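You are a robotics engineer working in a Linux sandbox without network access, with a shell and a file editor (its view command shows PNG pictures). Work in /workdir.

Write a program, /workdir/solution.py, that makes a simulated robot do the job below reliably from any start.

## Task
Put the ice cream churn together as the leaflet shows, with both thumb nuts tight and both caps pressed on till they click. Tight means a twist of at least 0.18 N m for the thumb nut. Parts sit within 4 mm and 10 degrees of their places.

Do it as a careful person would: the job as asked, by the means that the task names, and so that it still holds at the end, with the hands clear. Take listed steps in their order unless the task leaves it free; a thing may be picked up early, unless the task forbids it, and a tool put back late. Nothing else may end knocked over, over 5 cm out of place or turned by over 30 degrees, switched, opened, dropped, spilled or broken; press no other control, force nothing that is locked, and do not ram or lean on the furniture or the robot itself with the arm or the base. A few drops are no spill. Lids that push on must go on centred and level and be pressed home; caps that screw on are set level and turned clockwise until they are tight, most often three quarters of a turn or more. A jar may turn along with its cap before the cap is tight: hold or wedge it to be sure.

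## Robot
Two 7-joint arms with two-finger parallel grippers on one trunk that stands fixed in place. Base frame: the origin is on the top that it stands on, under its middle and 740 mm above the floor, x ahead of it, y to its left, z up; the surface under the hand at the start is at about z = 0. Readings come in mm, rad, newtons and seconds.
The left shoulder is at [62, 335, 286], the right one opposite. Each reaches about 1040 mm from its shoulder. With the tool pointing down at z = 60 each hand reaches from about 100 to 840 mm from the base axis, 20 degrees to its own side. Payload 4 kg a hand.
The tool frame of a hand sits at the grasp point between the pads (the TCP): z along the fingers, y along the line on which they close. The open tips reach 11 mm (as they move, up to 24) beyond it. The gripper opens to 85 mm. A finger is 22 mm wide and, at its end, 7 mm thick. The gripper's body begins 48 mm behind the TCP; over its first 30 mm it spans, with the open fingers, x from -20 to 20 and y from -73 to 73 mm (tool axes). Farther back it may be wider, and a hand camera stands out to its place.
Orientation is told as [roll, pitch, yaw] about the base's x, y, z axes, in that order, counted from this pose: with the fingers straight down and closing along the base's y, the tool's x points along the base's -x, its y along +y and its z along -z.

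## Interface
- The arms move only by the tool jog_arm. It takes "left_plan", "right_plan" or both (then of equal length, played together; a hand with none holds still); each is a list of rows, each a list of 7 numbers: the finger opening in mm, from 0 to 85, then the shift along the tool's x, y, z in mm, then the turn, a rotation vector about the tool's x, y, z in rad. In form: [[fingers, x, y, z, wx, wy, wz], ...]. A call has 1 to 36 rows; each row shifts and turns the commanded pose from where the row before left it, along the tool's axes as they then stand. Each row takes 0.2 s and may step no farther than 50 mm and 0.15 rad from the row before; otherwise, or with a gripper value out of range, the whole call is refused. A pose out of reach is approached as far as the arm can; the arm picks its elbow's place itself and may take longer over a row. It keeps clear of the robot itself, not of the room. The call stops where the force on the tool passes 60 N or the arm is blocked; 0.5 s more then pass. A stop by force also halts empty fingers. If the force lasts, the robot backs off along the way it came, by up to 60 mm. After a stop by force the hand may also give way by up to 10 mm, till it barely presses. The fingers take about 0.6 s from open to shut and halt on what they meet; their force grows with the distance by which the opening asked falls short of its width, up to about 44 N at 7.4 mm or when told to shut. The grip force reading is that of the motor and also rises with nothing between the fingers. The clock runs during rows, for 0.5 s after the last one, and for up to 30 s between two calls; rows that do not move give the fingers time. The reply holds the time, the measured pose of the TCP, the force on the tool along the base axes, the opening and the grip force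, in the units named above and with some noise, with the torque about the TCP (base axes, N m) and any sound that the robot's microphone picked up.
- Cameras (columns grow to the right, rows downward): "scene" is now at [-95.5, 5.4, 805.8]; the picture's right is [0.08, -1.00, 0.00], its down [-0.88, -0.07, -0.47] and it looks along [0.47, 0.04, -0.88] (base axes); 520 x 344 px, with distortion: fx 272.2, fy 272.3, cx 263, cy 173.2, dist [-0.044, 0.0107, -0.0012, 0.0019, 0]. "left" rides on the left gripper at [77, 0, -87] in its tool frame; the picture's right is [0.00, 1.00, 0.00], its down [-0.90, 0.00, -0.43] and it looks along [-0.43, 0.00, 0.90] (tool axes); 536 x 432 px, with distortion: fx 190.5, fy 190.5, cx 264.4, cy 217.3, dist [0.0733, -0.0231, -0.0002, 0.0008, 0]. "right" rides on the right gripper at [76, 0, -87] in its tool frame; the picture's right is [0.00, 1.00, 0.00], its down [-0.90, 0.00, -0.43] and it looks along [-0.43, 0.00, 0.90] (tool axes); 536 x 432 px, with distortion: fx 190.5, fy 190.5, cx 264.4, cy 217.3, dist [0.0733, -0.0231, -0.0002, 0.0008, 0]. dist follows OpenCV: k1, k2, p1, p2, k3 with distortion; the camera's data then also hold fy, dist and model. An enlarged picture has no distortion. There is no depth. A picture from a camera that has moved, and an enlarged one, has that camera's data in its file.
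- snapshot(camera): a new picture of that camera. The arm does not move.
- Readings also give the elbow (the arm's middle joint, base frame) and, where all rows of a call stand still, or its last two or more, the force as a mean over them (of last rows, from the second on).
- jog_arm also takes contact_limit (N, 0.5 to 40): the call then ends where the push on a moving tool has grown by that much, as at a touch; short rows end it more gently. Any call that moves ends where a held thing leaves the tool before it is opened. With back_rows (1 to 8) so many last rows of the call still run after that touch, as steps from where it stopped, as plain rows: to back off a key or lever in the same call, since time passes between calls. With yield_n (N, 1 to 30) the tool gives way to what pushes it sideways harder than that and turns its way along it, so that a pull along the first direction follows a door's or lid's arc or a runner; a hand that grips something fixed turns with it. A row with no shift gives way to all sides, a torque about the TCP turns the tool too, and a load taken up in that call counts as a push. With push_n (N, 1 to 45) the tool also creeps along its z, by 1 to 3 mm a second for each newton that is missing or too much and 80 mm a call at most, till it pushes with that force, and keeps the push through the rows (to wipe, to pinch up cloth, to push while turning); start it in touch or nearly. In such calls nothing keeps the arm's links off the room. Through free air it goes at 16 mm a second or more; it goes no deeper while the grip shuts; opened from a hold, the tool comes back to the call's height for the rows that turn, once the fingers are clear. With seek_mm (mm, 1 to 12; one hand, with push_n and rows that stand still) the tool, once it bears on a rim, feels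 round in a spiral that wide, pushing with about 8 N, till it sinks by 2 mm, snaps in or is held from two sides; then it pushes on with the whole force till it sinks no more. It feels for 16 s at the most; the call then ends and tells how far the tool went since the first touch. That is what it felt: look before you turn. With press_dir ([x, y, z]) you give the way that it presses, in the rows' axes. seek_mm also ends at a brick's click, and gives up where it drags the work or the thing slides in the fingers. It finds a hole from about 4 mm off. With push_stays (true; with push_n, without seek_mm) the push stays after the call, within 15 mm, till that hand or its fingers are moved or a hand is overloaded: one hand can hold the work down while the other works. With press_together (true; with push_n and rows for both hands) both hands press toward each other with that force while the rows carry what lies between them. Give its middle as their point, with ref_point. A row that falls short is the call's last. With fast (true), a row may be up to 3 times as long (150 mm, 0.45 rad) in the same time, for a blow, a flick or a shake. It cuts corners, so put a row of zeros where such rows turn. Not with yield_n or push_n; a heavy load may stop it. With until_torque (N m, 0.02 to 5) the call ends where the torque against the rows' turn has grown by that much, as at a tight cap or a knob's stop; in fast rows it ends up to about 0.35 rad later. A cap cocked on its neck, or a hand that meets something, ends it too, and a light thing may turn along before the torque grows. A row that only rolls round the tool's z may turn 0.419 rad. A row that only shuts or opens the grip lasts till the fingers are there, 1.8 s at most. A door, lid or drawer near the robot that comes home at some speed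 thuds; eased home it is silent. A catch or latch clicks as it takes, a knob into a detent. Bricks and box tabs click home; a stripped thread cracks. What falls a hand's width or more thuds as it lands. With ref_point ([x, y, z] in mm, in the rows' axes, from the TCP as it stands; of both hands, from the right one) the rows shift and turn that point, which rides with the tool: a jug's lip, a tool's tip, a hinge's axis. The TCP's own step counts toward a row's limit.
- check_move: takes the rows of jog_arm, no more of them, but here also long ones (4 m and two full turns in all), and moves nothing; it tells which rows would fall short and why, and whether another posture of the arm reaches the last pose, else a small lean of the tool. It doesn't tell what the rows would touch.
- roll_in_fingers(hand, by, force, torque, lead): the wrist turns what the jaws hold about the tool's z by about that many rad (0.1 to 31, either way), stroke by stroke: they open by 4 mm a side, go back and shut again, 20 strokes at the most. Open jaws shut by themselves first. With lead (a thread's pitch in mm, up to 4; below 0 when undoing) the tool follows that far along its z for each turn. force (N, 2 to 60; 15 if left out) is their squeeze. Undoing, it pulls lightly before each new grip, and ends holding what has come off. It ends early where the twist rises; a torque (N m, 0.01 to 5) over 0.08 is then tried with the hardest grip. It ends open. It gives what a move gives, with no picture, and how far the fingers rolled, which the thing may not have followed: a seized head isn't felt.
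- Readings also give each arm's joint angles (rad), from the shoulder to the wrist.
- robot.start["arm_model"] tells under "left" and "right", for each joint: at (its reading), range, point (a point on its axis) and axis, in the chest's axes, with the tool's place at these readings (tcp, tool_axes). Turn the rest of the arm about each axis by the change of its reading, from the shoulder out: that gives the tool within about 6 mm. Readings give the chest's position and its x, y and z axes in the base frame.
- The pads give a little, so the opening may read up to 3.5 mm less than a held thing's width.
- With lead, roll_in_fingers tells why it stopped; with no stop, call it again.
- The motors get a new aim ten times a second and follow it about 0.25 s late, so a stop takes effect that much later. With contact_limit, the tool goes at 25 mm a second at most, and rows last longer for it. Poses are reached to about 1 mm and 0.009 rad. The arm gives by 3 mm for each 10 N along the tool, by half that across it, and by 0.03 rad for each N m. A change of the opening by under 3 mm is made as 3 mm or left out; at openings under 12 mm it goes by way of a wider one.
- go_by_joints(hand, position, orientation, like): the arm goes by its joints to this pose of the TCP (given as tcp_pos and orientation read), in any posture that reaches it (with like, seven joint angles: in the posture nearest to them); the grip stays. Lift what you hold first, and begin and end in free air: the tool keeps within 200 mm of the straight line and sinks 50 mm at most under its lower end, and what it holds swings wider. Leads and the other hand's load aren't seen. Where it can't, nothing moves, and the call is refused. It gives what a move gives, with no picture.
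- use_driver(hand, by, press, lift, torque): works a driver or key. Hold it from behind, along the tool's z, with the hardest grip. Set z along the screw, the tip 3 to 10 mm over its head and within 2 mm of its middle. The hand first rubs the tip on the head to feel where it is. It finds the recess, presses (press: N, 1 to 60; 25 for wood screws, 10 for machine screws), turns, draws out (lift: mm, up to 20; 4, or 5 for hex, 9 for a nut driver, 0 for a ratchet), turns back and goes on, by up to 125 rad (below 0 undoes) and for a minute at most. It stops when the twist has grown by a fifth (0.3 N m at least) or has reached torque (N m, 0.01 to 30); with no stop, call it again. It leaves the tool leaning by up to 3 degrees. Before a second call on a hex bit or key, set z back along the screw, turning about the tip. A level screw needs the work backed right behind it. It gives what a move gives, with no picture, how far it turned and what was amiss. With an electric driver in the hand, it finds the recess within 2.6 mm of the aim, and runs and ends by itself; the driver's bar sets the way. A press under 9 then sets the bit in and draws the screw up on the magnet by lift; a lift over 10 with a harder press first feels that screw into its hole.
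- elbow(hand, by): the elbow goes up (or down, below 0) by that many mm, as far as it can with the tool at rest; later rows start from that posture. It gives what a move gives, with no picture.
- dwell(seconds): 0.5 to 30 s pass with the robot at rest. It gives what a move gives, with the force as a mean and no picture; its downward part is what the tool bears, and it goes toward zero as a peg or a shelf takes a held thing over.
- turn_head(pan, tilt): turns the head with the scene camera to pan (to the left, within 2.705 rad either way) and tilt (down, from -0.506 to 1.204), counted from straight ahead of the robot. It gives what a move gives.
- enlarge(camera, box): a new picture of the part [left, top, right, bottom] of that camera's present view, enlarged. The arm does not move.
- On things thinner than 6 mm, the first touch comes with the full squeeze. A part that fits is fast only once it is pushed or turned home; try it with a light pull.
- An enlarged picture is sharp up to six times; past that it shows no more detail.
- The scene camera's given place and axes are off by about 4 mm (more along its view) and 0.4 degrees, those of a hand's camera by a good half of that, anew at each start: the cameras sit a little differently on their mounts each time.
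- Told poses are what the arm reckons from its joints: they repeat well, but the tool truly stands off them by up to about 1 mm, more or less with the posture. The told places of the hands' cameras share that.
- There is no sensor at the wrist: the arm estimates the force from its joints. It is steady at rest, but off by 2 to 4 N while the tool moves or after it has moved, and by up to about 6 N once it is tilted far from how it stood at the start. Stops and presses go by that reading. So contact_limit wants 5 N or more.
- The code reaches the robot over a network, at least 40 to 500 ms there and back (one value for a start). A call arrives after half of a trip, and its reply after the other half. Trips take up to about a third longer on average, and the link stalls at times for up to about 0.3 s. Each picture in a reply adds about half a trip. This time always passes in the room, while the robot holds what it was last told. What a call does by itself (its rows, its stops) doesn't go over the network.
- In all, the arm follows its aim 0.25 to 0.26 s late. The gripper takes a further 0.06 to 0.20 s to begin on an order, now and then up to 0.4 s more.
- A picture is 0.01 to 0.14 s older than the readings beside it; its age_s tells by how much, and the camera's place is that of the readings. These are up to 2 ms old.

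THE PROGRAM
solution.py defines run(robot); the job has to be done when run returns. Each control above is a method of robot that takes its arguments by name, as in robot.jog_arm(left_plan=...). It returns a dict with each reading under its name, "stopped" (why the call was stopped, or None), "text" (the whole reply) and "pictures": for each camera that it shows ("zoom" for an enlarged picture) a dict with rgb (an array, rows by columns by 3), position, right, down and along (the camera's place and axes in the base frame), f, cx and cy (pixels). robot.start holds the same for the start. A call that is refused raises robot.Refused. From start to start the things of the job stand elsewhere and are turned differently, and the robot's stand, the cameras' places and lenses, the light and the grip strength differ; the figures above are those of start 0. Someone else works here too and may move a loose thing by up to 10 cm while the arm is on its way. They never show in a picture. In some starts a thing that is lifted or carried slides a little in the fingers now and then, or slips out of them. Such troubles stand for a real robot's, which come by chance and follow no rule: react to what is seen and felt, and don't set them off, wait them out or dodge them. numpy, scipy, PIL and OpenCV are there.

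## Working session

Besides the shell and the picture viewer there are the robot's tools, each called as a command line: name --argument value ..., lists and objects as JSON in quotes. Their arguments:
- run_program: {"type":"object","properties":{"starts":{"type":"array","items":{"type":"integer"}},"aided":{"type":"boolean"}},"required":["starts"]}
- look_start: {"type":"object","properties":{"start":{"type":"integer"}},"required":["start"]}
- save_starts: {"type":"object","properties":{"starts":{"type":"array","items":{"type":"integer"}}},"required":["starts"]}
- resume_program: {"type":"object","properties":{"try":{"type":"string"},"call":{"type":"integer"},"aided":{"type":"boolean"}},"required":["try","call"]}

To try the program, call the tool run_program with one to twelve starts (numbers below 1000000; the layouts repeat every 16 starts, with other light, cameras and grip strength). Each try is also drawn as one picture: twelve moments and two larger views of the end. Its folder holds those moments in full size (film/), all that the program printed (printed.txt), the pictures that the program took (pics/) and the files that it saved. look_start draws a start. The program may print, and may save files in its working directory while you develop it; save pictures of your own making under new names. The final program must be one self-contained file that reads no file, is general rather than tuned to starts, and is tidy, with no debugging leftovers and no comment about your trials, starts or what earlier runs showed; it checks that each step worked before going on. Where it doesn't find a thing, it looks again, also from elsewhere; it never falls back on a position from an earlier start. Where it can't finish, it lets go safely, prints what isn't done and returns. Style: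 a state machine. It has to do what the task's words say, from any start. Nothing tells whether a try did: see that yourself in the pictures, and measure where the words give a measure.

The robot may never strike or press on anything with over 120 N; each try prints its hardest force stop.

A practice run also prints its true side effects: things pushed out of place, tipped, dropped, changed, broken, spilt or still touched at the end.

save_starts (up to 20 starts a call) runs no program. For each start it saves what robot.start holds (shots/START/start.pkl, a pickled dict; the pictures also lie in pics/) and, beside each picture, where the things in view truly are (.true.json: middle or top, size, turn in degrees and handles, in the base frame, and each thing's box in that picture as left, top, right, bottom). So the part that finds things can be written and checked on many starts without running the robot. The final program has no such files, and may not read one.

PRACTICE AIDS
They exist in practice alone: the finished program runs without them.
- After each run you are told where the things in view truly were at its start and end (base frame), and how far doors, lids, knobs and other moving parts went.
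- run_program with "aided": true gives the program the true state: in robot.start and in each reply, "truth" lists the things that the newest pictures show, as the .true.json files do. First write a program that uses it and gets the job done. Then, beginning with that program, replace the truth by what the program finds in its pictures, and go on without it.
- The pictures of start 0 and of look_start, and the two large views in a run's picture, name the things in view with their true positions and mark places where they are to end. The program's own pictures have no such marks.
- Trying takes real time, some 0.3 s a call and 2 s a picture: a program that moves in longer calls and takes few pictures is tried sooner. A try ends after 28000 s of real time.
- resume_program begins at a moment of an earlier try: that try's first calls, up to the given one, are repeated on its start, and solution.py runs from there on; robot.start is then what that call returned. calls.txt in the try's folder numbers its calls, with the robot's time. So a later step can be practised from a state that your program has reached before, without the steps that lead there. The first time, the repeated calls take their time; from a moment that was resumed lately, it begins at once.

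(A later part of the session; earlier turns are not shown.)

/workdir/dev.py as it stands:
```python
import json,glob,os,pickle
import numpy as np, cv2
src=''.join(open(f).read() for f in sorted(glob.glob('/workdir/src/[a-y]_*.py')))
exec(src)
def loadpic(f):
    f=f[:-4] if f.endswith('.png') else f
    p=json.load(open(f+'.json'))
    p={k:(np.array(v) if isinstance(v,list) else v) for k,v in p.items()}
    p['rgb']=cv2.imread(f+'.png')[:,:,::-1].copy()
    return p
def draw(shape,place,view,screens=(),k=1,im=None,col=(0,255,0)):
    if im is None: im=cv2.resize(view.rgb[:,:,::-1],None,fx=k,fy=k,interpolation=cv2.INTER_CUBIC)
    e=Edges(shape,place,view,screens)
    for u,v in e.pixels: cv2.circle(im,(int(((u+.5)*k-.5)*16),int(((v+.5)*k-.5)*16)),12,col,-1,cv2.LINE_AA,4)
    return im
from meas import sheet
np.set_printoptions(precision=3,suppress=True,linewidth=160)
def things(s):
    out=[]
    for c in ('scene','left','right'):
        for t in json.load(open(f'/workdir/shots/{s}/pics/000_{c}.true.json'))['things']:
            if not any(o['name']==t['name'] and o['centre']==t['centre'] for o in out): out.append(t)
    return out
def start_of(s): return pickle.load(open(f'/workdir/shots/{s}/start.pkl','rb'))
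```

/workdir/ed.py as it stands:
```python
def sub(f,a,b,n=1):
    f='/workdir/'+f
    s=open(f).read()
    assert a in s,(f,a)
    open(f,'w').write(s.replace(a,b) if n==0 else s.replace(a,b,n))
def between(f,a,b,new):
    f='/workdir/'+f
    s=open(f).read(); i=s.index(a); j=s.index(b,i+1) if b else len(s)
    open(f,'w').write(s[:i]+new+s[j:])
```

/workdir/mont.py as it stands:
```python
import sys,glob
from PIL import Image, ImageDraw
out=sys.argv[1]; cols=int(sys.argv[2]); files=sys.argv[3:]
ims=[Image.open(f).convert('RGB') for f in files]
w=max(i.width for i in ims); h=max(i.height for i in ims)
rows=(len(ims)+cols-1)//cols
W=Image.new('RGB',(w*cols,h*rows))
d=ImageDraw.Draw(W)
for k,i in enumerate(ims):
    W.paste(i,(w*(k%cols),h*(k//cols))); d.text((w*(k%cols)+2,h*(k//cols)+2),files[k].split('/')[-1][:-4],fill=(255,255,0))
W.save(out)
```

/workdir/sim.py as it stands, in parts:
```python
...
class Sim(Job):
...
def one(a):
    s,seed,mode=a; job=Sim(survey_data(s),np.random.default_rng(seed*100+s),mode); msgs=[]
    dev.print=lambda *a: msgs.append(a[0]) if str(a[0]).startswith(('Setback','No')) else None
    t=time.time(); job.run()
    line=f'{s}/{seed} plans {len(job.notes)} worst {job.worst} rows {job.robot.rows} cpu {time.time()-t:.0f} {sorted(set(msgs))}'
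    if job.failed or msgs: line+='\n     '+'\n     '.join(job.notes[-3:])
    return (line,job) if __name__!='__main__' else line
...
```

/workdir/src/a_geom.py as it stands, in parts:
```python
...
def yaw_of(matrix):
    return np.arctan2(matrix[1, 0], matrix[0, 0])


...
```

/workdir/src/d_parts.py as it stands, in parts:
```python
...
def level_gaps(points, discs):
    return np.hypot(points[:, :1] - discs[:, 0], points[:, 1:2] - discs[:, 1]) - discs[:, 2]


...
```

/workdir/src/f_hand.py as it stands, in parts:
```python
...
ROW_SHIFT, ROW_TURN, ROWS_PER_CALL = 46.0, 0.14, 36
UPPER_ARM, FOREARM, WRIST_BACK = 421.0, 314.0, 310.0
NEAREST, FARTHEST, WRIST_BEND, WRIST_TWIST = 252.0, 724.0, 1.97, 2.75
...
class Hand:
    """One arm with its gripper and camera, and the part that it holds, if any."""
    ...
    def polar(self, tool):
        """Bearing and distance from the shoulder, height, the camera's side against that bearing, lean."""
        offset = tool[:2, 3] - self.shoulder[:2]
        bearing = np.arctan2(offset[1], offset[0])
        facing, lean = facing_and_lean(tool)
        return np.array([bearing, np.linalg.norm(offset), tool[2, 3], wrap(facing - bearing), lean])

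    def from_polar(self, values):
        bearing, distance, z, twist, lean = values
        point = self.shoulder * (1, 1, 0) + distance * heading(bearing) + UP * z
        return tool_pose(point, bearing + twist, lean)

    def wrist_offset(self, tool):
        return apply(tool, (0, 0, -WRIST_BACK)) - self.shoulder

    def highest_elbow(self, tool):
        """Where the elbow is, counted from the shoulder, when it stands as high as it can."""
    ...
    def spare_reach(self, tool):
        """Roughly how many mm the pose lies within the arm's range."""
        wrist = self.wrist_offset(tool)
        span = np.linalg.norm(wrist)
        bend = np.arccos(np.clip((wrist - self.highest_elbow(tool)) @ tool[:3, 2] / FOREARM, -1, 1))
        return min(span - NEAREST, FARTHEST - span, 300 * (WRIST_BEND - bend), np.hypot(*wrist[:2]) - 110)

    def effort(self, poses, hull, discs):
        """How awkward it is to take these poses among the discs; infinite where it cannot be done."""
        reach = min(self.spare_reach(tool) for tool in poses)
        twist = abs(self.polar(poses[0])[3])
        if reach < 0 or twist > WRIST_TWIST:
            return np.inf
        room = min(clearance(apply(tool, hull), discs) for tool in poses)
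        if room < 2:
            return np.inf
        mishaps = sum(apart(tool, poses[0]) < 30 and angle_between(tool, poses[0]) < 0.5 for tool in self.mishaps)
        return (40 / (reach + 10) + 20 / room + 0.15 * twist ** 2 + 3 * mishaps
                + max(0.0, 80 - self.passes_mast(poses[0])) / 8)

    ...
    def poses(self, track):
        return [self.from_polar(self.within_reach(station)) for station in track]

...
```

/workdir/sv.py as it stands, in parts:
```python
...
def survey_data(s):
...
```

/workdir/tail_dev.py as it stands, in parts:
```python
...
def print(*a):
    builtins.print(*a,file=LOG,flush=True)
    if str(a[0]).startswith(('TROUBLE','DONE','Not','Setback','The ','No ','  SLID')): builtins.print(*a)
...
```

```bash
cd /workdir; ls runs | tail -3; grep -v "^    ?\|posture" runs/045_start44/log.txt | sed -n '14,60p' | cut -c1-200
```

```text
043_start44
044_start49
045_start44
calibrated right [-0.15 -0.06 -0.01  1.28 -1.87  0.56  0.    0.   -0.  ] [-0.09 -0.02  0.    1.37 -1.59  0.93  0.    0.   -0.01] 0.9168892809670286
Setback TEST grip cap [3]
PLAN grip cap right effort 10.3 rest 0 polar [  0.94 739.53  20.37   2.46  -0.83] spot (3, array([478.93, 289.72]), array([  1.  , 724.93,  22.5 ,  -0.37,   1.05])) call 99 t 156.7
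[0] locate grip cap 0.6 at [510.2 270.2  -0.1] 15.0 moved [-8.3  3.7 -0.1] [-0.  0.  0.] | true-mine [ 0.8 -0.2  0.1] yaw 174.0 tilt 0 z [0.0, 16.0]
PLAN grip cap right effort 10.2 rest 0 polar [  0.94 732.75  20.3    2.72  -0.83] spot (3, array([531.72, 343.  ]), array([  0.98, 798.5 ,  22.5 ,  -0.35,   1.05])) call 104 t 172.3
[1] locate grip cap 0.67 at [510.1 269.9  -0.1] 30.0 moved [-0.2 -0.1 -0. ] [-0.  0.  0.] | true-mine [0.9 0.1 0.1] yaw 174.0 tilt 0 z [0.0, 16.0]
[2] locate grip cap 0.59 at [511.6 270.6  -0.2] 30.0 moved [ 1.7 -0.2 -0.1] [-0. -0.  0.] | true-mine [-0.6 -0.6  0.2] yaw 174.0 tilt 0 z [0.0, 16.0]
gap 0.0 force [-0.2 -1.1  5.1] tool [-0.26  0.44  4.37]
Setback: the fingers did not close on the grip cap.
found grip cap rest 0 [520.5 275.6   0. ] 0 | true-mine [-0.5  0.4  0. ] yaw 158.0 tilt 0 z [0.0, 16.0] call 125
PLAN grip cap left effort 11.4 rest 0 polar [ -0.16 449.97  20.37  -2.46  -0.83] spot (3, array([581.81, 101.13]), array([ -0.39, 556.13,  22.5 ,  -0.87,   1.05])) call 126 t 228.9
found grip cap rest 0 [520.3 276.5   0. ] 30 | true-mine [-0.3 -0.5  0. ] yaw 158.0 tilt 0 z [0.0, 16.0] call 133
[3] locate grip cap 0.67 at [519.5 276.   -0. ] 30.0 moved [-1.  0. -0.] [-0.  0.  0.] | true-mine [0.5 0.  0. ] yaw 158.0 tilt 0 z [0.0, 16.0]
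[4] locate grip cap 0.58 at [520.9 276.5  -0.1] 30.0 moved [ 1.5 -0.3 -0.1] [ 0. -0.  0.] | true-mine [-0.9 -0.5  0.1] yaw 158.0 tilt 0 z [0.0, 16.0]
Setback: the fingers met something at the grip cap.
PLAN grip cap right effort 11.7 rest 0 polar [  0.9  754.64  20.24  -1.95  -0.83] spot (3, array([531.72, 343.  ]), array([  0.98, 798.5 ,  22.5 ,  -0.35,   1.05])) call 139 t 257.9
found grip cap rest 0 [519.2 276.7  -0.1] 120 | true-mine [ 0.8 -0.7  0.1] yaw 158.0 tilt 0 z [0.0, 16.0] call 149
[5] locate grip cap 0.7 at [520.2 275.2  -0.2] 120.0 moved [-1.8 -0.  -0. ] [-0.  0.  0.] | true-mine [-0.2  0.8  0.2] yaw 158.0 tilt 0 z [0.0, 16.0]
[6] locate grip cap 0.58 at [519.5 276.7  -0.3] 120.0 moved [ 1.6 -0.2 -0.1] [-0. -0.  0.] | true-mine [ 0.5 -0.7  0.3] yaw 158.0 tilt 0 z [0.0, 16.0]
gap 0.0 force [ 0.5 -3.1  5.1] tool [0.37 0.68 4.29]
Setback: the fingers did not close on the grip cap.
found grip cap rest 0 [509.8 299.6   0. ] 0 | true-mine [-0.8  1.4  0. ] yaw 100.0 tilt 0 z [0.0, 16.0] call 167
PLAN grip cap right effort 10.6 rest 0 polar [  0.97 759.38  20.37   2.43  -0.83] spot (3, array([531.72, 343.  ]), array([  0.98, 798.5 ,  22.5 ,  -0.35,   1.05])) call 168 t 346.4
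found grip cap rest 0 [510.2 300.8   0. ] 15 | true-mine [-1.2  0.2  0. ] yaw 100.0 tilt 0 z [0.0, 16.0] call 177
[7] locate grip cap 0.69 at [509.7 300.7  -0.1] 15.0 moved [-0.6  0.1 -0.1] [-0. -0.  0.] | true-mine [-0.7  0.3  0.1] yaw 100.0 tilt 0 z [0.0, 16.0]
[8] locate grip cap 0.57 at [509.1 300.7  -0.2] 15.0 moved [-0.6  0.2 -0.2] [-0. -0.  0.] | true-mine [-0.1  0.3  0.2] yaw 100.0 tilt 0 z [0.0, 16.0]
gap 10.8 force [-1.3 -1.5  5.2] tool [1.3  0.79 5.04]
Setback: the fingers did not close on the grip cap.
found grip cap rest 0 [535.7 310.1   0. ] 114 | true-mine [-0.7  0.9  0. ] yaw 99.0 tilt 0 z [0.0, 16.0] call 195
PLAN grip cap right effort 10.8 rest 0 polar [  0.96 782.62  17.87  -0.8    1.01] spot (3, array([516.13, 214.47]), array([  0.91, 695.55,  25.35,   2.23,  -0.87])) call 196 t 426.9
found grip cap rest 0 [535.8 310.5   0. ] 9 | true-mine [-0.8  0.5  0. ] yaw 99.0 tilt 0 z [0.0, 16.0] call 205
[9] locate grip cap 0.83 at [535.6 310.5  -0. ] 9.0 moved [-0.2  0.  -0. ] [-0. -0.  0.] | true-mine [-0.6  0.5  0. ] yaw 99.0 tilt 0 z [0.0, 16.0]
[10] locate grip cap 0.74 at [535.6 310.1  -0. ] 9.0 moved [-0.1 -0.3 -0. ] [-0. -0.  0.] | true-mine [-0.6  0.9  0. ] yaw 99.0 tilt 0 z [0.0, 16.0]
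gap 0.0 force [ 0.9 -1.1  4.2] tool [0.1  0.85 4.37]
Setback: the fingers did not close on the grip cap.
found grip cap rest 0 [545.7 315.3   0. ] -132 | true-mine [-0.7  0.7  0. ] yaw 58.0 tilt 0 z [0.0, 16.0] call 226
PLAN grip cap left effort 11.8 rest 0 polar [ -0.01 472.19  20.37   2.42  -0.83] spot (3, array([531.72, 343.  ]), array([ -0.02, 452.18,  22.5 ,   0.64,   1.05])) call 227 t 517.5
found grip cap rest 0 [545.  315.2   0. ] -42 | true-mine [-0.   0.8  0. ] yaw 58.0 tilt 0 z [0.0, 16.0] call 232
[11] locate grip cap 0.72 at [544.3 315.9  -0. ] -42.1 moved [-1.  0. -0.] [ 0. -0.  0.] | true-mine [0.7 0.1 0. ] yaw 58.0 tilt 0 z [0.0, 16.0]
[12] locate grip cap 0.53 at [543.9 315.5  -0.2] -42.1 moved [-0.1 -0.5 -0.1] [ 0. -0.  0.] | true-mine [1.1 0.5 0.2] yaw 58.0 tilt 0 z [0.0, 16.0]
Setback: the fingers met something at the grip cap.
PLAN grip cap right effort 13.2 rest 0 polar [  0.95 794.9   20.17   2.24  -0.83] spot (3, array([478.93, 289.72]), array([  1.  , 724.93,  22.5 ,  -0.37,   1.05])) call 239 t 545.4
found grip cap rest 0 [546.6 316.   -0.2] 3 | true-mine [-1.6 -0.   0.2] yaw 58.0 tilt 0 z [0.0, 16.0] call 248
[13] locate grip cap 0.76 at [545.9 316.   -0.2] 2.9 moved [-0.7  0.  -0. ] [-0. -0.  0.] | true-mine [-0.9 -0.   0.2] yaw 58.0 tilt 0 z [0.0, 16.0]
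[14] locate grip cap 0.62 at [545.9 315.9  -0.3] 2.9 moved [-0.1 -0.1 -0.1] [-0. -0.  0.] | true-mine [-0.9  0.1  0.3] yaw 58.0 tilt 0 z [0.0, 16.0]
    * 254 stopped in row 2 (right hand): the held thing left the tool; the commanded pose is now the measured one
gap 0.0 force [-0.2  0.7 -0.8] tool [-0.25  1.16  4.46]
```

```bash
cd /workdir; L=runs/045_start44/log.txt; a=$(grep -n "TEST thumb nut" $L | cut -d: -f1); sed -n "$a,\$p" $L | grep -v "^    ?\|posture" | head -48 | sed 's/array//g; s/  */ /g' | cut -c1-190
```

```text
Setback TEST thumb nut [1]
PLAN thumb nut left effort 6.4 rest 0 polar [ 0.21 615.96 19.41 1.88 -0.87] spot (1, ([691.77, 462.77]), ([ 0.2 , 626.34, 26.14, -0.2 , 0.7 ])) call 942 t 2511.2
[69] locate thumb nut 0.79 at [657.5 453.1 0. ] -60.0 moved [-5. -9.1 0. ] [-0. 0. -0.] 
PLAN thumb nut left effort 6.5 rest 0 polar [ 0.2 599.6 21.59 -0.46 0.7 ] spot (1, ([686.24, 455.16]), ([ 0.22, 636.14, 24.48, 1.66, -0.87])) call 947 t 2522.0
[70] locate thumb nut 0.81 at [657.2 454.1 0. ] -15.0 moved [-0.5 0.9 0. ] [-0. -0. -0.] 
[71] locate thumb nut 0.69 at [657.2 454.5 0. ] -15.0 moved [-0.1 0.4 -0. ] [ 0. 0. -0.] 
gap 25.6 force [-2.2 -0.2 8.3] tool [-0.11 -1.2 3.71]
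[72] held thumb nut 0.2 at [656.9 453.5 0. ] -15.1 moved [-0. 0.1 0. ] [-0. 0. -0.] 
 * 963 the left upper arm leant on something, up to 47 N | hardest press of base, trunk or arm so far: 47 N
 * 964 the left upper arm leant on something, up to 47 N | hardest press of base, trunk or arm so far: 47 N
 * 965 the left upper arm leant on something, up to 47 N | hardest press of base, trunk or arm so far: 47 N
 * 966 hardest press of base, trunk or arm so far: 47 N
 SLID thumb nut 0 0.12 0.25 [-1.58 4.21 1.4 ]
[73] held thumb nut 0.25 at [684.6 458.4 54.7] -72.7 moved [-1.4 0.2 4.5] [-0. 5. -0.] 
 * 968 hardest press of base, trunk or arm so far: 47 N
 * 970 hardest press of base, trunk or arm so far: 47 N
 * 971 hardest press of base, trunk or arm so far: 47 N
 * 973 hardest press of base, trunk or arm so far: 47 N
found thumb nut rest 1 [691.4 452.6 13. ] 108 call 977
PLAN thumb nut left effort 7.7 rest 1 polar [ 0.22 640.54 24.48 1.67 -0.87] spot (0, ([701.53, 445.17]), ([ 0.16, 642.41, 21.57, 0.63, 0.7 ])) call 978 t 2600.3
 * 981 hardest press of base, trunk or arm so far: 47 N
found thumb nut rest 1 [689.6 452.9 13. ] 108 call 982
[74] locate thumb nut 0.73 at [689.7 452.7 13. ] 128.2 moved [-0. -0.1 -0.2] [-0.1 -0. 0. ] 
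 * 984 hardest press of base, trunk or arm so far: 47 N
[75] locate thumb nut 0.65 at [690. 452.5 13. ] 108.2 moved [ 0. -0.2 -0.3] [-1.5 -0.2 -0. ] 
 * 986 hardest press of base, trunk or arm so far: 47 N
 * 987 hardest press of base, trunk or arm so far: 47 N
 * 988 hardest press of base, trunk or arm so far: 47 N
gap 26.0 force [ 0.1 -1.9 3.1] tool [-0.68 -0.48 0.94]
[76] held thumb nut 0.19 at [689.2 451.9 13. ] -111.1 moved [-0. 0. -0.3] [-0. 0.1 0. ] 
 * 990 hardest press of base, trunk or arm so far: 47 N
 * 992 hardest press of base, trunk or arm so far: 47 N
 * 993 hardest press of base, trunk or arm so far: 47 N
 * 994 hardest press of base, trunk or arm so far: 47 N
[77] held thumb nut 0.21 at [701.2 444.5 40.4] 44.8 moved [ 0.1 0. -0.3] [-0. -0.2 0. ] 
 * 996 hardest press of base, trunk or arm so far: 47 N
 * 998 hardest press of base, trunk or arm so far: 47 N
 * 999 hardest press of base, trunk or arm so far: 47 N
PLAN thumb nut left effort 1.5 rest 0 polar [ 0.17 650.97 26.97 0.09 0. ] spot None call 999 t 2648.8
 * 1002 hardest press of base, trunk or arm so far: 47 N
 * 1003 hardest press of base, trunk or arm so far: 47 N
 * 1004 hardest press of base, trunk or arm so far: 47 N
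found thumb nut rest 0 [700.3 444.5 0. ] 15 call 1005
[78] locate thumb nut 0.81 at [700.2 444.5 0. ] 15.0 moved [-0. 0. 0.] [-0. -0. -0.] 
 * 1007 hardest press of base, trunk or arm so far: 47 N
[79] locate thumb nut 0.66 at [700.4 444.6 -0. ] 15.0 moved [ 0.2 0.1 -0. ] [-0. -0. 0.] 
 * 1009 hardest press of base, trunk or arm so far: 47 N
 * 1010 hardest press of base, trunk or arm so far: 47 N
```

```bash
cd /workdir; L=runs/045_start44/log.txt; grep -n "posture 9[4-7][0-9]\|leant" $L | cut -c1-160; sed -n '958,968p' runs/045_start44/calls.txt | cut -c1-260; grep -l "leant" runs/*/log.txt; grep -h "leant" runs/0[0-3]*/log.txt runs/04[0-4]*/log.txt | cut -c1-140 | head; a=$(grep -n "TEST crank grip" $L | cut -d: -f1); sed -n "$a,\$p" $L | grep -v "^    ?\|posture\|hardest" | head -24 | sed 's/array//g; s/  */ /g' | cut -c1-170; ls runs/045_start44 runs/045_start44/pics | head -8
```

```text
246:    * 963 the left upper arm leant on something, up to 47 N | hardest press of base, trunk or arm so far: 47 N
247:    * 964 the left upper arm leant on something, up to 47 N | hardest press of base, trunk or arm so far: 47 N
248:    * 965 the left upper arm leant on something, up to 47 N | hardest press of base, trunk or arm so far: 47 N
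958 2549.7 s jog_arm
959 2551.6 s jog_arm
960 2551.9 s enlarge
961 2554.1 s jog_arm
962 2554.5 s check_move
963 2562.6 s jog_arm
964 2563.9 s jog_arm
965 2566.4 s elbow
966 2567.8 s jog_arm
967 2568.1 s enlarge
968 2570.6 s jog_arm
runs/045_start44/log.txt
Setback TEST crank grip [1]
PLAN crank grip left effort 6.1 rest 0 polar [ -0.05 506.87 32.35 -1. 0.87] spot (1, ([553.04, 326.88]), ([ -0.08, 505.46, 25.87, -1.18, -0.7 ])) call 1022 t 2692.4
[82] locate crank grip 0.77 at [575.7 298.2 -0. ] -60.0 moved [ 5.6 1.7 -0. ] [-0. -0. 0.] 
PLAN crank grip left effort 6.2 rest 0 polar [ -0.05 511.37 32.34 -0.99 0.87] spot (1, ([553.04, 326.88]), ([ -0.08, 505.46, 25.87, -1.18, -0.7 ])) call 1028 t 2706.9
[83] locate crank grip 0.79 at [575.5 298.1 -0. ] -60.0 moved [-0. -0.2 -0. ] [-0. -0. 0.] 
[84] locate crank grip 0.78 at [575.7 298. -0.1] -60.0 moved [ 0.2 0.1 -0. ] [-0. -0. 0.] 
gap 27.6 force [ 1.5 -2.8 5.8] tool [0.31 0.2 0.1 ]
[85] held crank grip 0.1 at [576.6 298.6 -0.1] -60.2 moved [-0.1 0.6 -0. ] [-0.2 -0.1 -0. ] 
[86] held crank grip 0.72 at [553. 326.7 54.4] 113.0 moved [-1. 0.2 0.3] [-0.2 1.1 0. ] 
found crank grip rest 1 [561.2 291.5 14. ] 116 call 1056
PLAN crank grip left effort 7.1 rest 1 polar [ -0.06 495.23 25.87 -1.07 -0.7 ] spot (0, ([560.76, 303.1 ]), ([ -0.04, 499.02, 32.35, -1.27, 0.87])) call 1057 t 2758.2
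[87] locate crank grip 0.62 at [538.3 339.2 13.5] -61.9 moved [ 0.5 0. -2.9] [-0.3 -1.2 0. ] 
[88] locate crank grip 0.59 at [539. 338.1 12.6] -62.4 moved [0.9 0.2 1.2] [ 0.3 -2.3 0.1] 
Setback: the fingers met something at the crank grip.
PLAN crank grip left effort 8.0 rest 1 polar [ -0.03 487.41 25.54 -1.1 0.76] spot (0, ([560.76, 303.1 ]), ([ -0.04, 508.07, 32.35, 1.09, -0.87])) call 1066 t 2775.7
[89] locate crank grip 0.73 at [560.6 292.5 15.7] -62.5 moved [-0. 0.4 -0.6] [0.3 0.2 0. ] 
[90] locate crank grip 0.68 at [560.7 292.5 15.5] -62.6 moved [ 0.2 -0.1 -0. ] [ 0.1 -0.4 0. ] 
Setback: the fingers met something at the crank grip.
PLAN crank grip left effort 8.0 rest 1 polar [ -0.03 488.09 26.59 2.04 -0.58] spot (0, ([561.09, 232.39]), ([ -0.18, 506.8 , 31.29, -1.13, 1.05])) call 1078 t 2797.8
[91] locate crank grip 0.67 at [560.5 291.9 15.6] -61.2 moved [-0.1 0.4 -0.5] [-0.9 0.4 -0.1] 
[92] locate crank grip 0.67 at [559.6 291.7 15.5] -59.4 moved [0.2 0.9 0.2] [ 0.1 -0.3 -0.1] 
Setback: the fingers met something at the crank grip.
PLAN crank grip left effort 8.1 rest 1 polar [ -0.06 494.17 24.95 2.08 0.81] spot (0, ([560.76, 303.1 ]), ([ -0.05, 507.4 , 34.3 , 1.09, -0.7 ])) call 1091 t 2825.7
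[93] locate crank grip 0.77 at [538.6 336.8 12.7] -59.1 moved [-0.1 0.9 0.2] [ 0.6 0.3 -0. ] 
runs/045_start44:
calls.txt
film
film.png
fit000.jpg
fit001.jpg
fit002.jpg
fit003.jpg
```

View /workdir/runs/045_start44/film.png

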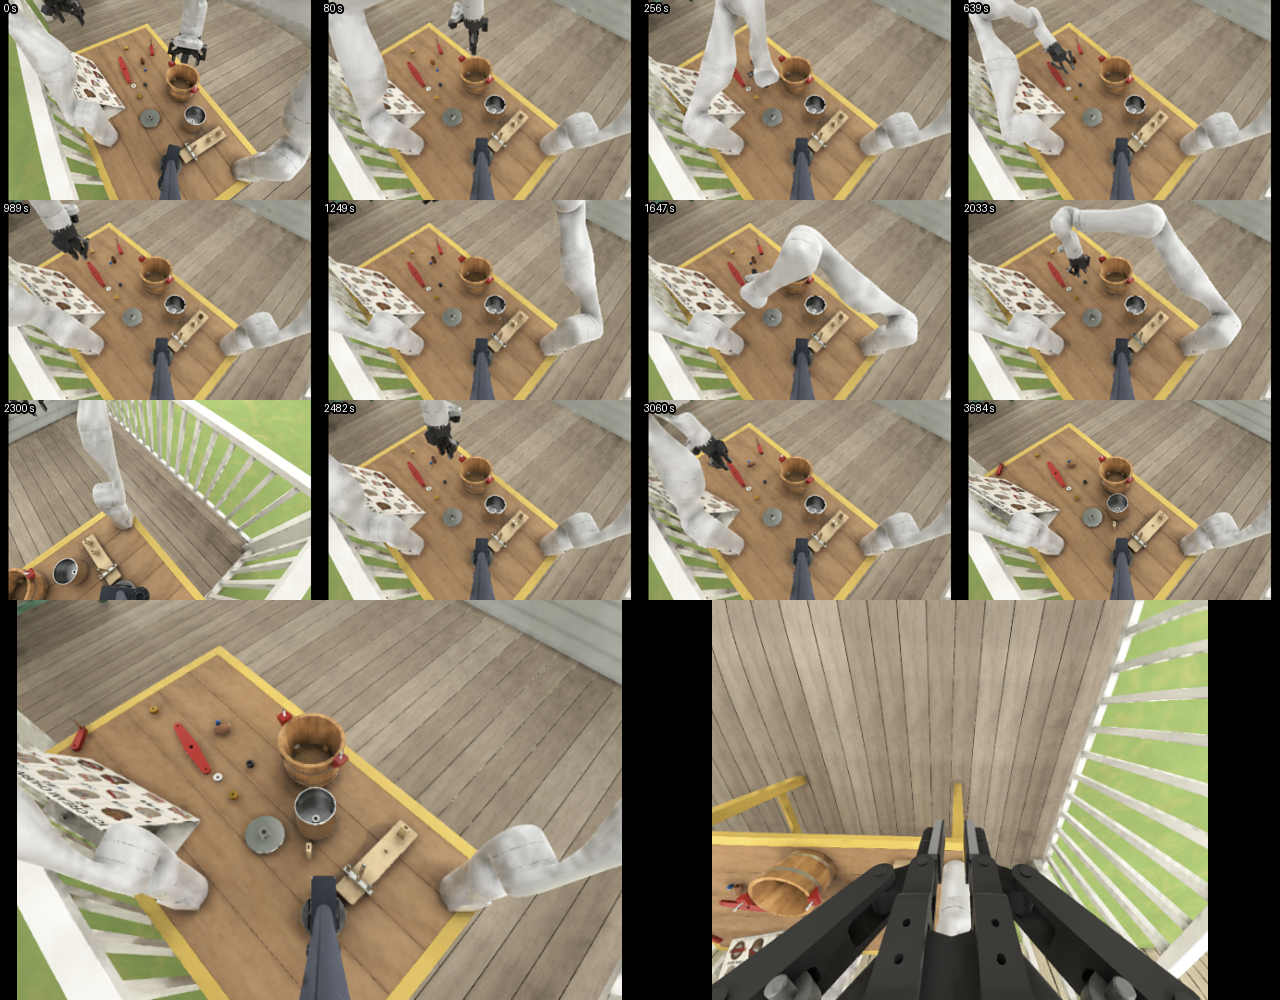

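```bash
cd /workdir; python3 mont.py m.png 3 runs/045_start44/fit0{88,90,92}.jpg; cat sim.py; L=runs/045_start44/log.txt;  a=$(grep -n "TEST crank arm" $L | cut -d: -f1); sed -n "$a,\$p" $L | grep -v "^    ?\|posture\|hardest\|locate" | sed 's/array//g; s/  */ /g' | cut -c1-130
```

```text
"""kinematic dry run of the planner on the true layouts"""
from u3 import *
import dev,copy
from multiprocessing import Pool
NAMES={'churn tub':TUB,'cream can':CAN,'dasher shaft':DASHER,'wooden scraper':SCRAPER,'can lid':LID,'bridge bar':BRIDGE,'bearing collar':COLLAR,'thumb nut':NUT,'crank arm':CRANK,'shaft cap':SHAFT_CAP,'crank grip':GRIP,'grip cap':GRIP_CAP,'leaflet':LEAFLET}
class Fake:
    class Refused(Exception): pass
    def __init__(s,d):
        s.start=R(d).start; s.job=None; s.calls=0; s.rows=0
    def check_move(s,**k): return {'text':'every row is in reach'}
    def turn_head(s,**k): pass
def follow(self,poses,**o):
    if poses: self.aim=poses[-1]; self.tool=self.aim.copy(); self.robot.rows+=len(poses)
    if 'push_n' in o: self.caps_home+=1
    self.gap=self.hold.width if self.opening==0 and self.hold else self.opening
    self.joints=np.array(self.posture(self.tool)); self.elbow=self.shoulder+self.highest_elbow(self.tool)
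def set_posture(self,j): follow(self,[self.rest.copy()])
def lower(self,mouth,seat,limit): follow(self,[seat@inverse(self.in_hand)])
def feel(self,shift,step,limit):
    if self.load and limit==6: shift=-UP*16
    follow(self,[shifted(self.aim,shift)])
Hand.follow,Hand.set_posture,Hand.lower,Hand.feel=follow,set_posture,lower,feel
Hand.roll=lambda s,by,f,t:((min(by,40) if by>3 else 0),by<3)
Hand.close_up=lambda s,*a:None
dev.tell_rest=lambda part,*a:(part,1)
class Sim(Job):
    def __init__(s,d,rng,mode):
        super().__init__(Fake(d)); s.notes=[]; s.rng=rng; s.mode=mode; s.done=set(); s.worst=(0,'')
        s.bench.table=Table([View(v['pic']) for v in d['views'][:3]]); s.wanted=[]
        for t in d['things']:
            p=upright(*t['centre'][:2],t['foot_top_z'][0],np.radians(t['yaw'])); k=NAMES[t['name']]
            if k is CRANK: p=p@upright(-31.5,0)
            s.bench.parts.append(Part(k,p))
        if not any(p.kind is LEAFLET for p in s.bench.parts):
            table,sights=sights_of(d); s.bench.parts.append(Part(LEAFLET,find_leaflet(sights,table)))
        da,sc=s.bench.the(DASHER).place,s.bench.the(SCRAPER).place; w=(sc-da)[:2,3]
        s.bench.parts.append(Part(RACK,upright(*da[:3,3],np.arctan2(w[1],w[0]))))
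        for h in s.hands.values(): h.calibrated=True
    def survey(s): return s.choose
    def locate(s,*a): return True
    def measure_load(s,h): return 0
    def place_on_seat(s,h,p): return p.place
    def log_found(s,*a): pass
    def choose(s):
        part=next(p for p in s.bench.parts if p.kind is s.step.kind and not p.fitted)
        if s.mode and id(part) not in s.done and (s.mode==2 or part.kind not in(DASHER,SCRAPER)):
            s.done.add(id(part))
            for _ in range(200):
                rest=part.kind.rests[s.rng.integers(len(part.kind.rests))] if s.mode==2 else part.rest
                r=s.rng.uniform(40,100 if s.mode==1 else 200)
                q=Part(part.kind,upright(*(part.place[:3,3]*(1,1,0)+r*heading(s.rng.uniform(0,7))),s.rng.uniform(0,7) if s.mode==2 else yaw_of(part.place))@rest.lie,rest)
                ds=q.discs(); others=s.bench.discs(part)
                if (level_gaps(ds,others)-ds[:,2:3]).min()>8 and s.bench.table.inside(q.corners()).min()>5:
                    part.place,part.rest,part.upset=q.place,q.rest,s.mode==2; break
        return super().choose()
    def log_plan(s):
        p=s.plan; s.worst=max(s.worst,(round(p.effort,1),p.part.kind.name))
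        s.notes.append(f"{p.part.kind.name} {p.hand.name[0]} e{p.effort:.0f} r{p.part.kind.rests.index(p.part.rest)} {p.hand.polar(p.start@p.hold.tool).round(1)} {'spot '+str(p.goal[:2,3].round()) if p.rest else ''}")
    def give_up(s):
        part=[p for p in s.bench.parts if p.kind is s.step.kind and not p.fitted]
        s.notes.append(f'GIVE UP {s.step.kind.name} '+' '.join(f'{p.place[:2,3].round()} yaw {np.degrees(yaw_of(p.rest.foot_of(p.place))):.0f} rest {p.kind.rests.index(p.rest)}' for p in part)); s.failed=True
    failed=False
def one(a):
    s,seed,mode=a; job=Sim(survey_data(s),np.random.default_rng(seed*100+s),mode); msgs=[]
    dev.print=lambda *a: msgs.append(a[0]) if str(a[0]).startswith(('Setback','No')) else None
    t=time.time(); job.run()
    line=f'{s}/{seed} plans {len(job.notes)} worst {job.worst} rows {job.robot.rows} cpu {time.time()-t:.0f} {sorted(set(msgs))}'
    if job.failed or msgs: line+='\n     '+'\n     '.join(job.notes[-3:])
    return (line,job) if __name__!='__main__' else line
if __name__=='__main__':
    mode=int(sys.argv[1]); seeds=range(int(sys.argv[2])); starts=[int(x) for x in sys.argv[3:]] or range(32,48)
    with Pool(2) as P:
        for l in P.imap(one,[(s,k,mode) for k in seeds for s in starts]): print(l,flush=True)
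Setback TEST crank arm [1]
PLAN crank arm left effort 6.9 rest 0 polar [ -0.05 659.07 54.53 2.02 -0.87] spot (1, ([752.7 , 301.53]), ([ -0.15, 646.81, 26.38,
PLAN crank arm left effort 6.5 rest 0 polar [ -0.05 648.72 54.57 2.03 -0.87] spot (1, ([752.7 , 301.53]), ([ -0.15, 646.81, 26.38,
gap 8.0 force [1.6 0.4 3. ] tool [-0.59 0.48 -0.19]
[121] held crank arm 0.69 at [650.6 265. 0.4] 20.5 moved [-0.9 0.5 0.3] [-0. 0.3 -0.6] 
 SLID crank arm 0 0.5 0.56 [ 0.33 0.35 -0.33]
 SLID crank arm 0.2 0.56 0.64 [ 0.47 0.55 -0.81]
[122] held crank arm 0.64 at [752.3 302.6 51.7] -90.1 moved [-0.5 -0.8 -0.5] [ 0.2 0.1 -0.8] 
found crank arm rest 1 [752.4 299.1 13. ] -180 call 1283
PLAN crank arm left effort 7.6 rest 1 polar [ -0.16 645.8 24.77 0.16 0.87] spot (0, ([755.29, 286.32]), ([ -0.04, 635.07, 55.84, -
gap 8.0 force [-0.8 -1.5 1.4] tool [ 0.58 -0.12 -0.11]
[125] held crank arm 0.58 at [752.3 300.9 12.7] -90.8 moved [-0.3 -0.1 -0.2] [-0. -0.7 0. ] 
[126] held crank arm 0.69 at [755. 285.6 39.9] 144.6 moved [-0.1 0. 0.3] [-0.1 -0.1 0.7] 
PLAN crank arm left effort 1.7 rest 0 polar [ -0.04 669.31 25.54 -0.58 0. ] spot None call 1308 t 3289.8
gap 23.6 force [ 0.5 -0.2 3.2] tool [-0.23 0.02 -0.34]
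[129] held crank arm 0.85 at [755.3 288.7 0.2] 143.7 moved [ 0.2 -1.4 0.2] [0.1 0.4 0.9] 
DONE righted crank arm call 1320
[130] held crank arm 0.83 at [490.3 762.9 39.2] -0.1 moved [ 0.2 -0. -0.7] [ 0. -0.2 -0. ] 
Setback TEST scraper [1]
PLAN scraper left effort 9.1 rest 0 polar [ -1.35 515.69 74.02 0.56 -0.52] spot (1, ([ 20.42, -211.22]), ([ -1.73, 522.33, 22.17, 
PLAN scraper right effort 11.6 rest 0 polar [ 0.98 198.35 71.38 1.38 0.7 ] spot (1, ([ 292.33, -140.9 ]), ([ 0.55, 314.17, 24.68, 
PLAN scraper right effort 12.1 rest 0 polar [ 1. 194.64 67.98 1.36 0.87] spot (1, ([ 292.33, -140.9 ]), ([ 0.56, 312.87, 26.37, -1
gap 22.0 force [ 0.1 2.2 -0.3] tool [-0. -0.64 0.68]
[134] held scraper 0.55 at [ 155.3 -156.1 22.1] -134.9 moved [ 0.2 -0. -0. ] [ 0.4 -0.1 -0.1] 
[135] held scraper 0.55 at [ 292.1 -142.8 46.1] 54.1 moved [-0. 0.1 0.3] [ 0. -0.1 -0.1] 
found scraper rest 1 [ 340.4 -173.4 6. ] 145 call 1384
PLAN scraper right effort 8.3 rest 1 polar [ 0.56 314.88 26.37 -1.17 -0.7 ] spot (0, ([ 315.39, -157.65]), ([ 0.54, 307.78, 45.96,
gap 22.0 force [ 0.7 2.1 -0.9] tool [ 0. -0.71 0.56]
[138] held scraper 0.5 at [ 292.1 -141.4 6.4] 55.0 moved [-0.1 0.2 -0.8] [0.4 0.1 0.2] 
[139] held scraper 0.66 at [ 316. -157.2 40.9] -144.0 moved [-0.3 -0.1 -0.3] [-0.4 0.3 0.2] 
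PLAN scraper right effort 2.3 rest 0 polar [ 0.61 303.92 66.54 0.02 0. ] spot None call 1405 t 3489.1
gap 12.0 force [-1. 0.4 -0.3] tool [-0.46 0.31 -0.33]
[142] held scraper 0.73 at [ 315.3 -157.4 -0. ] 37.2 moved [-0.3 -0.5 -0. ] [-0.5 0.3 -0.1] 
DONE righted scraper call 1416
[143] held scraper 0.58 at [155.7 37.3 42.5] 0.0 moved [0.1 0. 0.3] [ 0. 0.1 -0. ] 
Setback TEST cream can [1]
PLAN cream can right effort 6.1 rest 0 polar [ 1.13 305.39 105.17 0.43 -0.7 ] spot (1, ([201.32, -20.76]), ([ 0.83, 287.49, 57.7 ,
PLAN cream can right effort 6.2 rest 0 polar [ 1.15 303.02 105.18 0.41 -0.7 ] spot (1, ([201.32, -20.76]), ([ 0.83, 287.49, 57.7 ,
gap 6.4 force [-0.5 1.4 1. ] tool [ 0.12 0.06 -0.24]
[147] held cream can 0.28 at [235.7 -66.6 0.2] -91.1 moved [1.9 0.6 0.3] [ 0.4 -0.5 -0. ] 
 SLID cream can 0 0.26 0.38 [0.62 0.06 1.57]
[148] held cream can 0.38 at [202.6 -20.3 89.7] 172.3 moved [-1.6 0.4 0.5] [0.2 0.1 0. ] 
found cream can rest 1 [200.2 -20. 50. ] -36 call 1456
PLAN cream can right effort 8.0 rest 1 polar [ 0.83 286.78 57.7 1.67 0.87] spot (0, ([244.19, -51.91]), ([ 1.13, 306.32, 105.17, 0
gap 6.4 force [ 0.8 0.1 -0.9] tool [-0.24 -0.41 0.1 ]
[151] held cream can 0.36 at [201.2 -20.4 47.7] -64.9 moved [2.3 0.8 0.8] [ 0.3 -1.4 0.1] 
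[152] held cream can 0.65 at [244.4 -52.5 39. ] -75.2 moved [ 0.8 0.4 -0.1] [ 0.1 -0.4 -0. ] 
PLAN cream can right effort 1.5 rest 0 polar [ 1.1 367.11 106.48 -0.83 0. ] spot None call 1475 t 3628.8
PLAN cream can right effort 1.5 rest 0 polar [ 1.1 368.74 106.43 -0.84 -0. ] spot None call 1479 t 3636.6
gap 3.6 force [-1.1 1.6 1. ] tool [ 0.54 0.78 -0.68]
[156] held cream can 0.81 at [242.7 -50.8 -0.1] 15.1 moved [ 0.3 -0.6 0. ] [-0. -0. 0.] 
DONE righted cream can call 1490
[157] held cream can 0.78 at [243.7 19.5 39.2] 15.1 moved [-0. 0.3 -0.4] [0.3 0. 0. ] 
The churn is put together.
```

View /workdir/m.png

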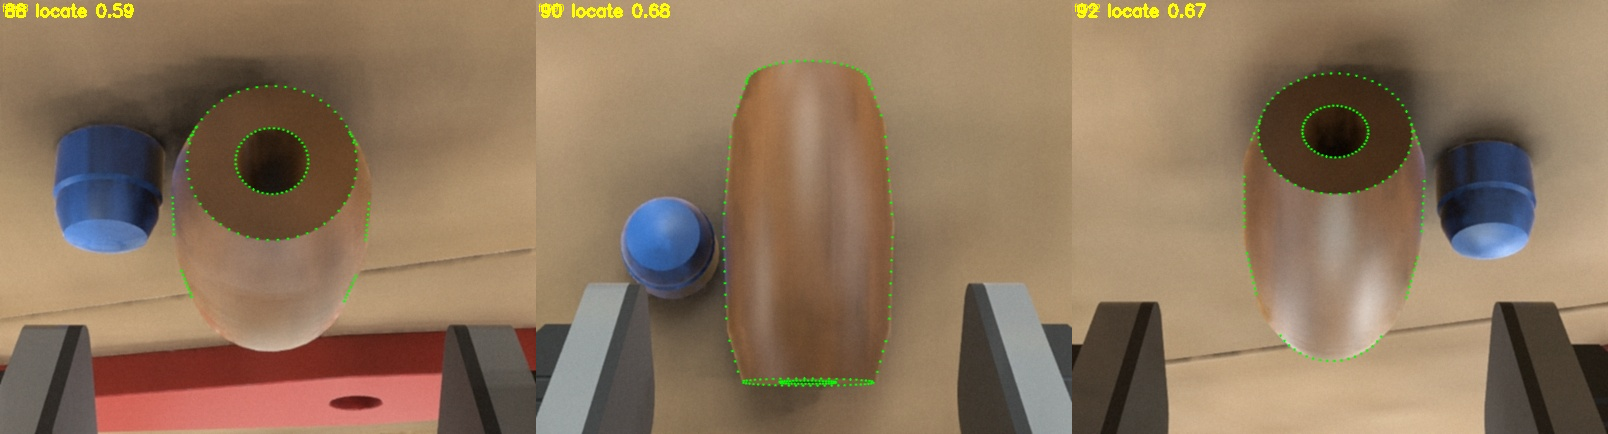

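```bash
cd /workdir; python3 - <<'E'
from ed import *
sub('src/f_hand.py','''    def effort(self, poses, hull, discs):''','''    def arm_room(self, tool, discs):
        """How far the arm's links stay from the tall things on the table while its elbow is up."""
        elbow, wrist = self.highest_elbow(tool), self.wrist_offset(tool)
        points = self.shoulder + np.r_[np.linspace(elbow / 8, elbow, 12), np.linspace(elbow, wrist, 6)]
        discs = discs[(discs[:, 3] > STUD_TOP) & (discs[:, 3] < TALL)]
        gaps = np.hypot(level_gaps(points, discs).clip(0), (points[:, 2:] - discs[:, 3]).clip(0))
        return gaps.min(initial=TALL) - ARM_RADIUS

    def effort(self, poses, hull, discs):''')
sub('src/f_hand.py','UPPER_ARM, FOREARM, WRIST_BACK = 421.0, 314.0, 310.0','UPPER_ARM, FOREARM, WRIST_BACK, ARM_RADIUS = 421.0, 314.0, 310.0, 48.0')
E
cat > y1.py <<'E'
import sim
from sim import *
f0=Hand.follow
def f(self,poses,**o):
    ds=self.bench.discs()
    for t in poses[::2]+poses[-1:]:
        r=self.arm_room(t,ds)
        if r<self.robot.__dict__.get('room',(1e9,))[0]: self.robot.room=(round(r),self.name,self.polar(t).round(1))
    return f0(self,poses,**o)
Hand.follow=f
def go(a):
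    line,job=one(a); lf=job.bench.the(LEAFLET).place
    return line.split('\n')[0][:40],job.robot.room,lf[:2,3].round(),round(np.degrees(yaw_of(lf)))
job=Sim(survey_data(44),np.random.default_rng(0),0); h=job.hands['left']
for p in ([0.2,599.6,21.59,-0.46,0.7],[0.22,636.14,24.48+40,1.66,-0.87],[0.22,636.14,24.48,1.66,-0.87],[0.22,636.14,64,0.8,-0.5],[0.22,640.54,24.48,1.67,-0.87],[0.16,642.41,21.57,0.63,0.7]):
    t=h.from_polar(p); print(p,round(h.arm_room(t,job.bench.discs())),round(h.spare_reach(t)),(h.shoulder+h.highest_elbow(t)).round())
with Pool(2) as P:
    for l in P.imap(go,[(s,0,int(sys.argv[1])) for s in range(32,48)]): print(*l,flush=True)
E
OMP_NUM_THREADS=1 timeout 560 python3 y1.py 0
```

```text
[0.2, 599.6, 21.59, -0.46, 0.7] 22 179 [357. 464. 554.]
[0.22, 636.14, 64.48, 1.66, -0.87] 3 65 [387. 554. 434.]
[0.22, 636.14, 24.48, 1.66, -0.87] -2 62 [395. 559. 407.]
[0.22, 636.14, 64, 0.8, -0.5] -13 -25 [457. 487. 314.]
[0.22, 640.54, 24.48, 1.67, -0.87] -3 61 [396. 558. 405.]
[0.16, 642.41, 21.57, 0.63, 0.7] 30 228 [399. 308. 532.]
32/0 plans 13 worst (np.float64(9.9), 's (43, 'left', array([  0.1, 609.5,  24.2,  -0.1,   0. ])) [353. 497.] 42
33/0 plans 13 worst (np.float64(10.8), ' (56, 'left', array([ -0.1, 627.9,  24.7,  -0.1,   0. ])) [390. 488.] 48
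34/0 plans 13 worst (np.float64(10.8), ' (33, 'left', array([  0.1, 705.5,  26.4,  -0.1,   0.2])) [369. 471.] 39
35/0 plans 13 worst (np.float64(11.7), ' (89, 'left', array([  0.2, 502.8,  22.5,   0.5,   0. ])) [417. 507.] 43
36/0 plans 13 worst (np.float64(9.1), 's (28, 'left', array([ -0.1, 682.4,  24.9,  -0.1,   0. ])) [376. 472.] 44
37/0 plans 14 worst (np.float64(9.3), 's (139, 'left', array([ -0.7, 448.5,  25.5,  -0.7,   0. ])) [-100.  432.] 89
38/0 plans 17 worst (np.float64(11.3), ' (141, 'left', array([ -0.3, 131.6, 224.5,   0.8,   0. ])) [-104.  456.] 91
39/0 plans 13 worst (np.float64(9.2), 's (60, 'left', array([ -0.1, 726.6,  27.2,   0.8,   0.2])) [360. 500.] 35
40/0 plans 14 worst (np.float64(11.9), ' (155, 'right', array([ -0.9, 415.5,  37.8,   0.3,   0. ])) [ 487. -463.] -99
41/0 plans 13 worst (np.float64(10.4), ' (35, 'left', array([ -0.2, 679.7,  27. ,   0.1,   0. ])) [340. 488.] 40
42/0 plans 14 worst (np.float64(16.0), ' (30, 'left', array([  0. , 674.5,  27. ,  -0.1,   0. ])) [339. 502.] 45
43/0 plans 13 worst (np.float64(9.3), 's (62, 'left', array([ -0.1, 740.1,  26.4,  -0.1,   0.2])) [394. 514.] 44
44/0 plans 13 worst (np.float64(9.0), 's (21, 'left', array([  0.2, 609.5,  27. ,  -0. ,   0. ])) [290. 524.] 50
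45/0 plans 13 worst (np.float64(11.1), ' (40, 'left', array([ -0. , 682.5,  25.5,   0.6,   0. ])) [403. 499.] 60
46/0 plans 13 worst (np.float64(9.1), 's (40, 'left', array([ -0.2, 694.7,  24.7,   0. ,   0. ])) [369. 497.] 44
47/0 plans 13 worst (np.float64(8.9), 's (19, 'left', array([  0.3, 694.7,  33. ,  -1.1,   0. ])) [291. 512.] 43
```

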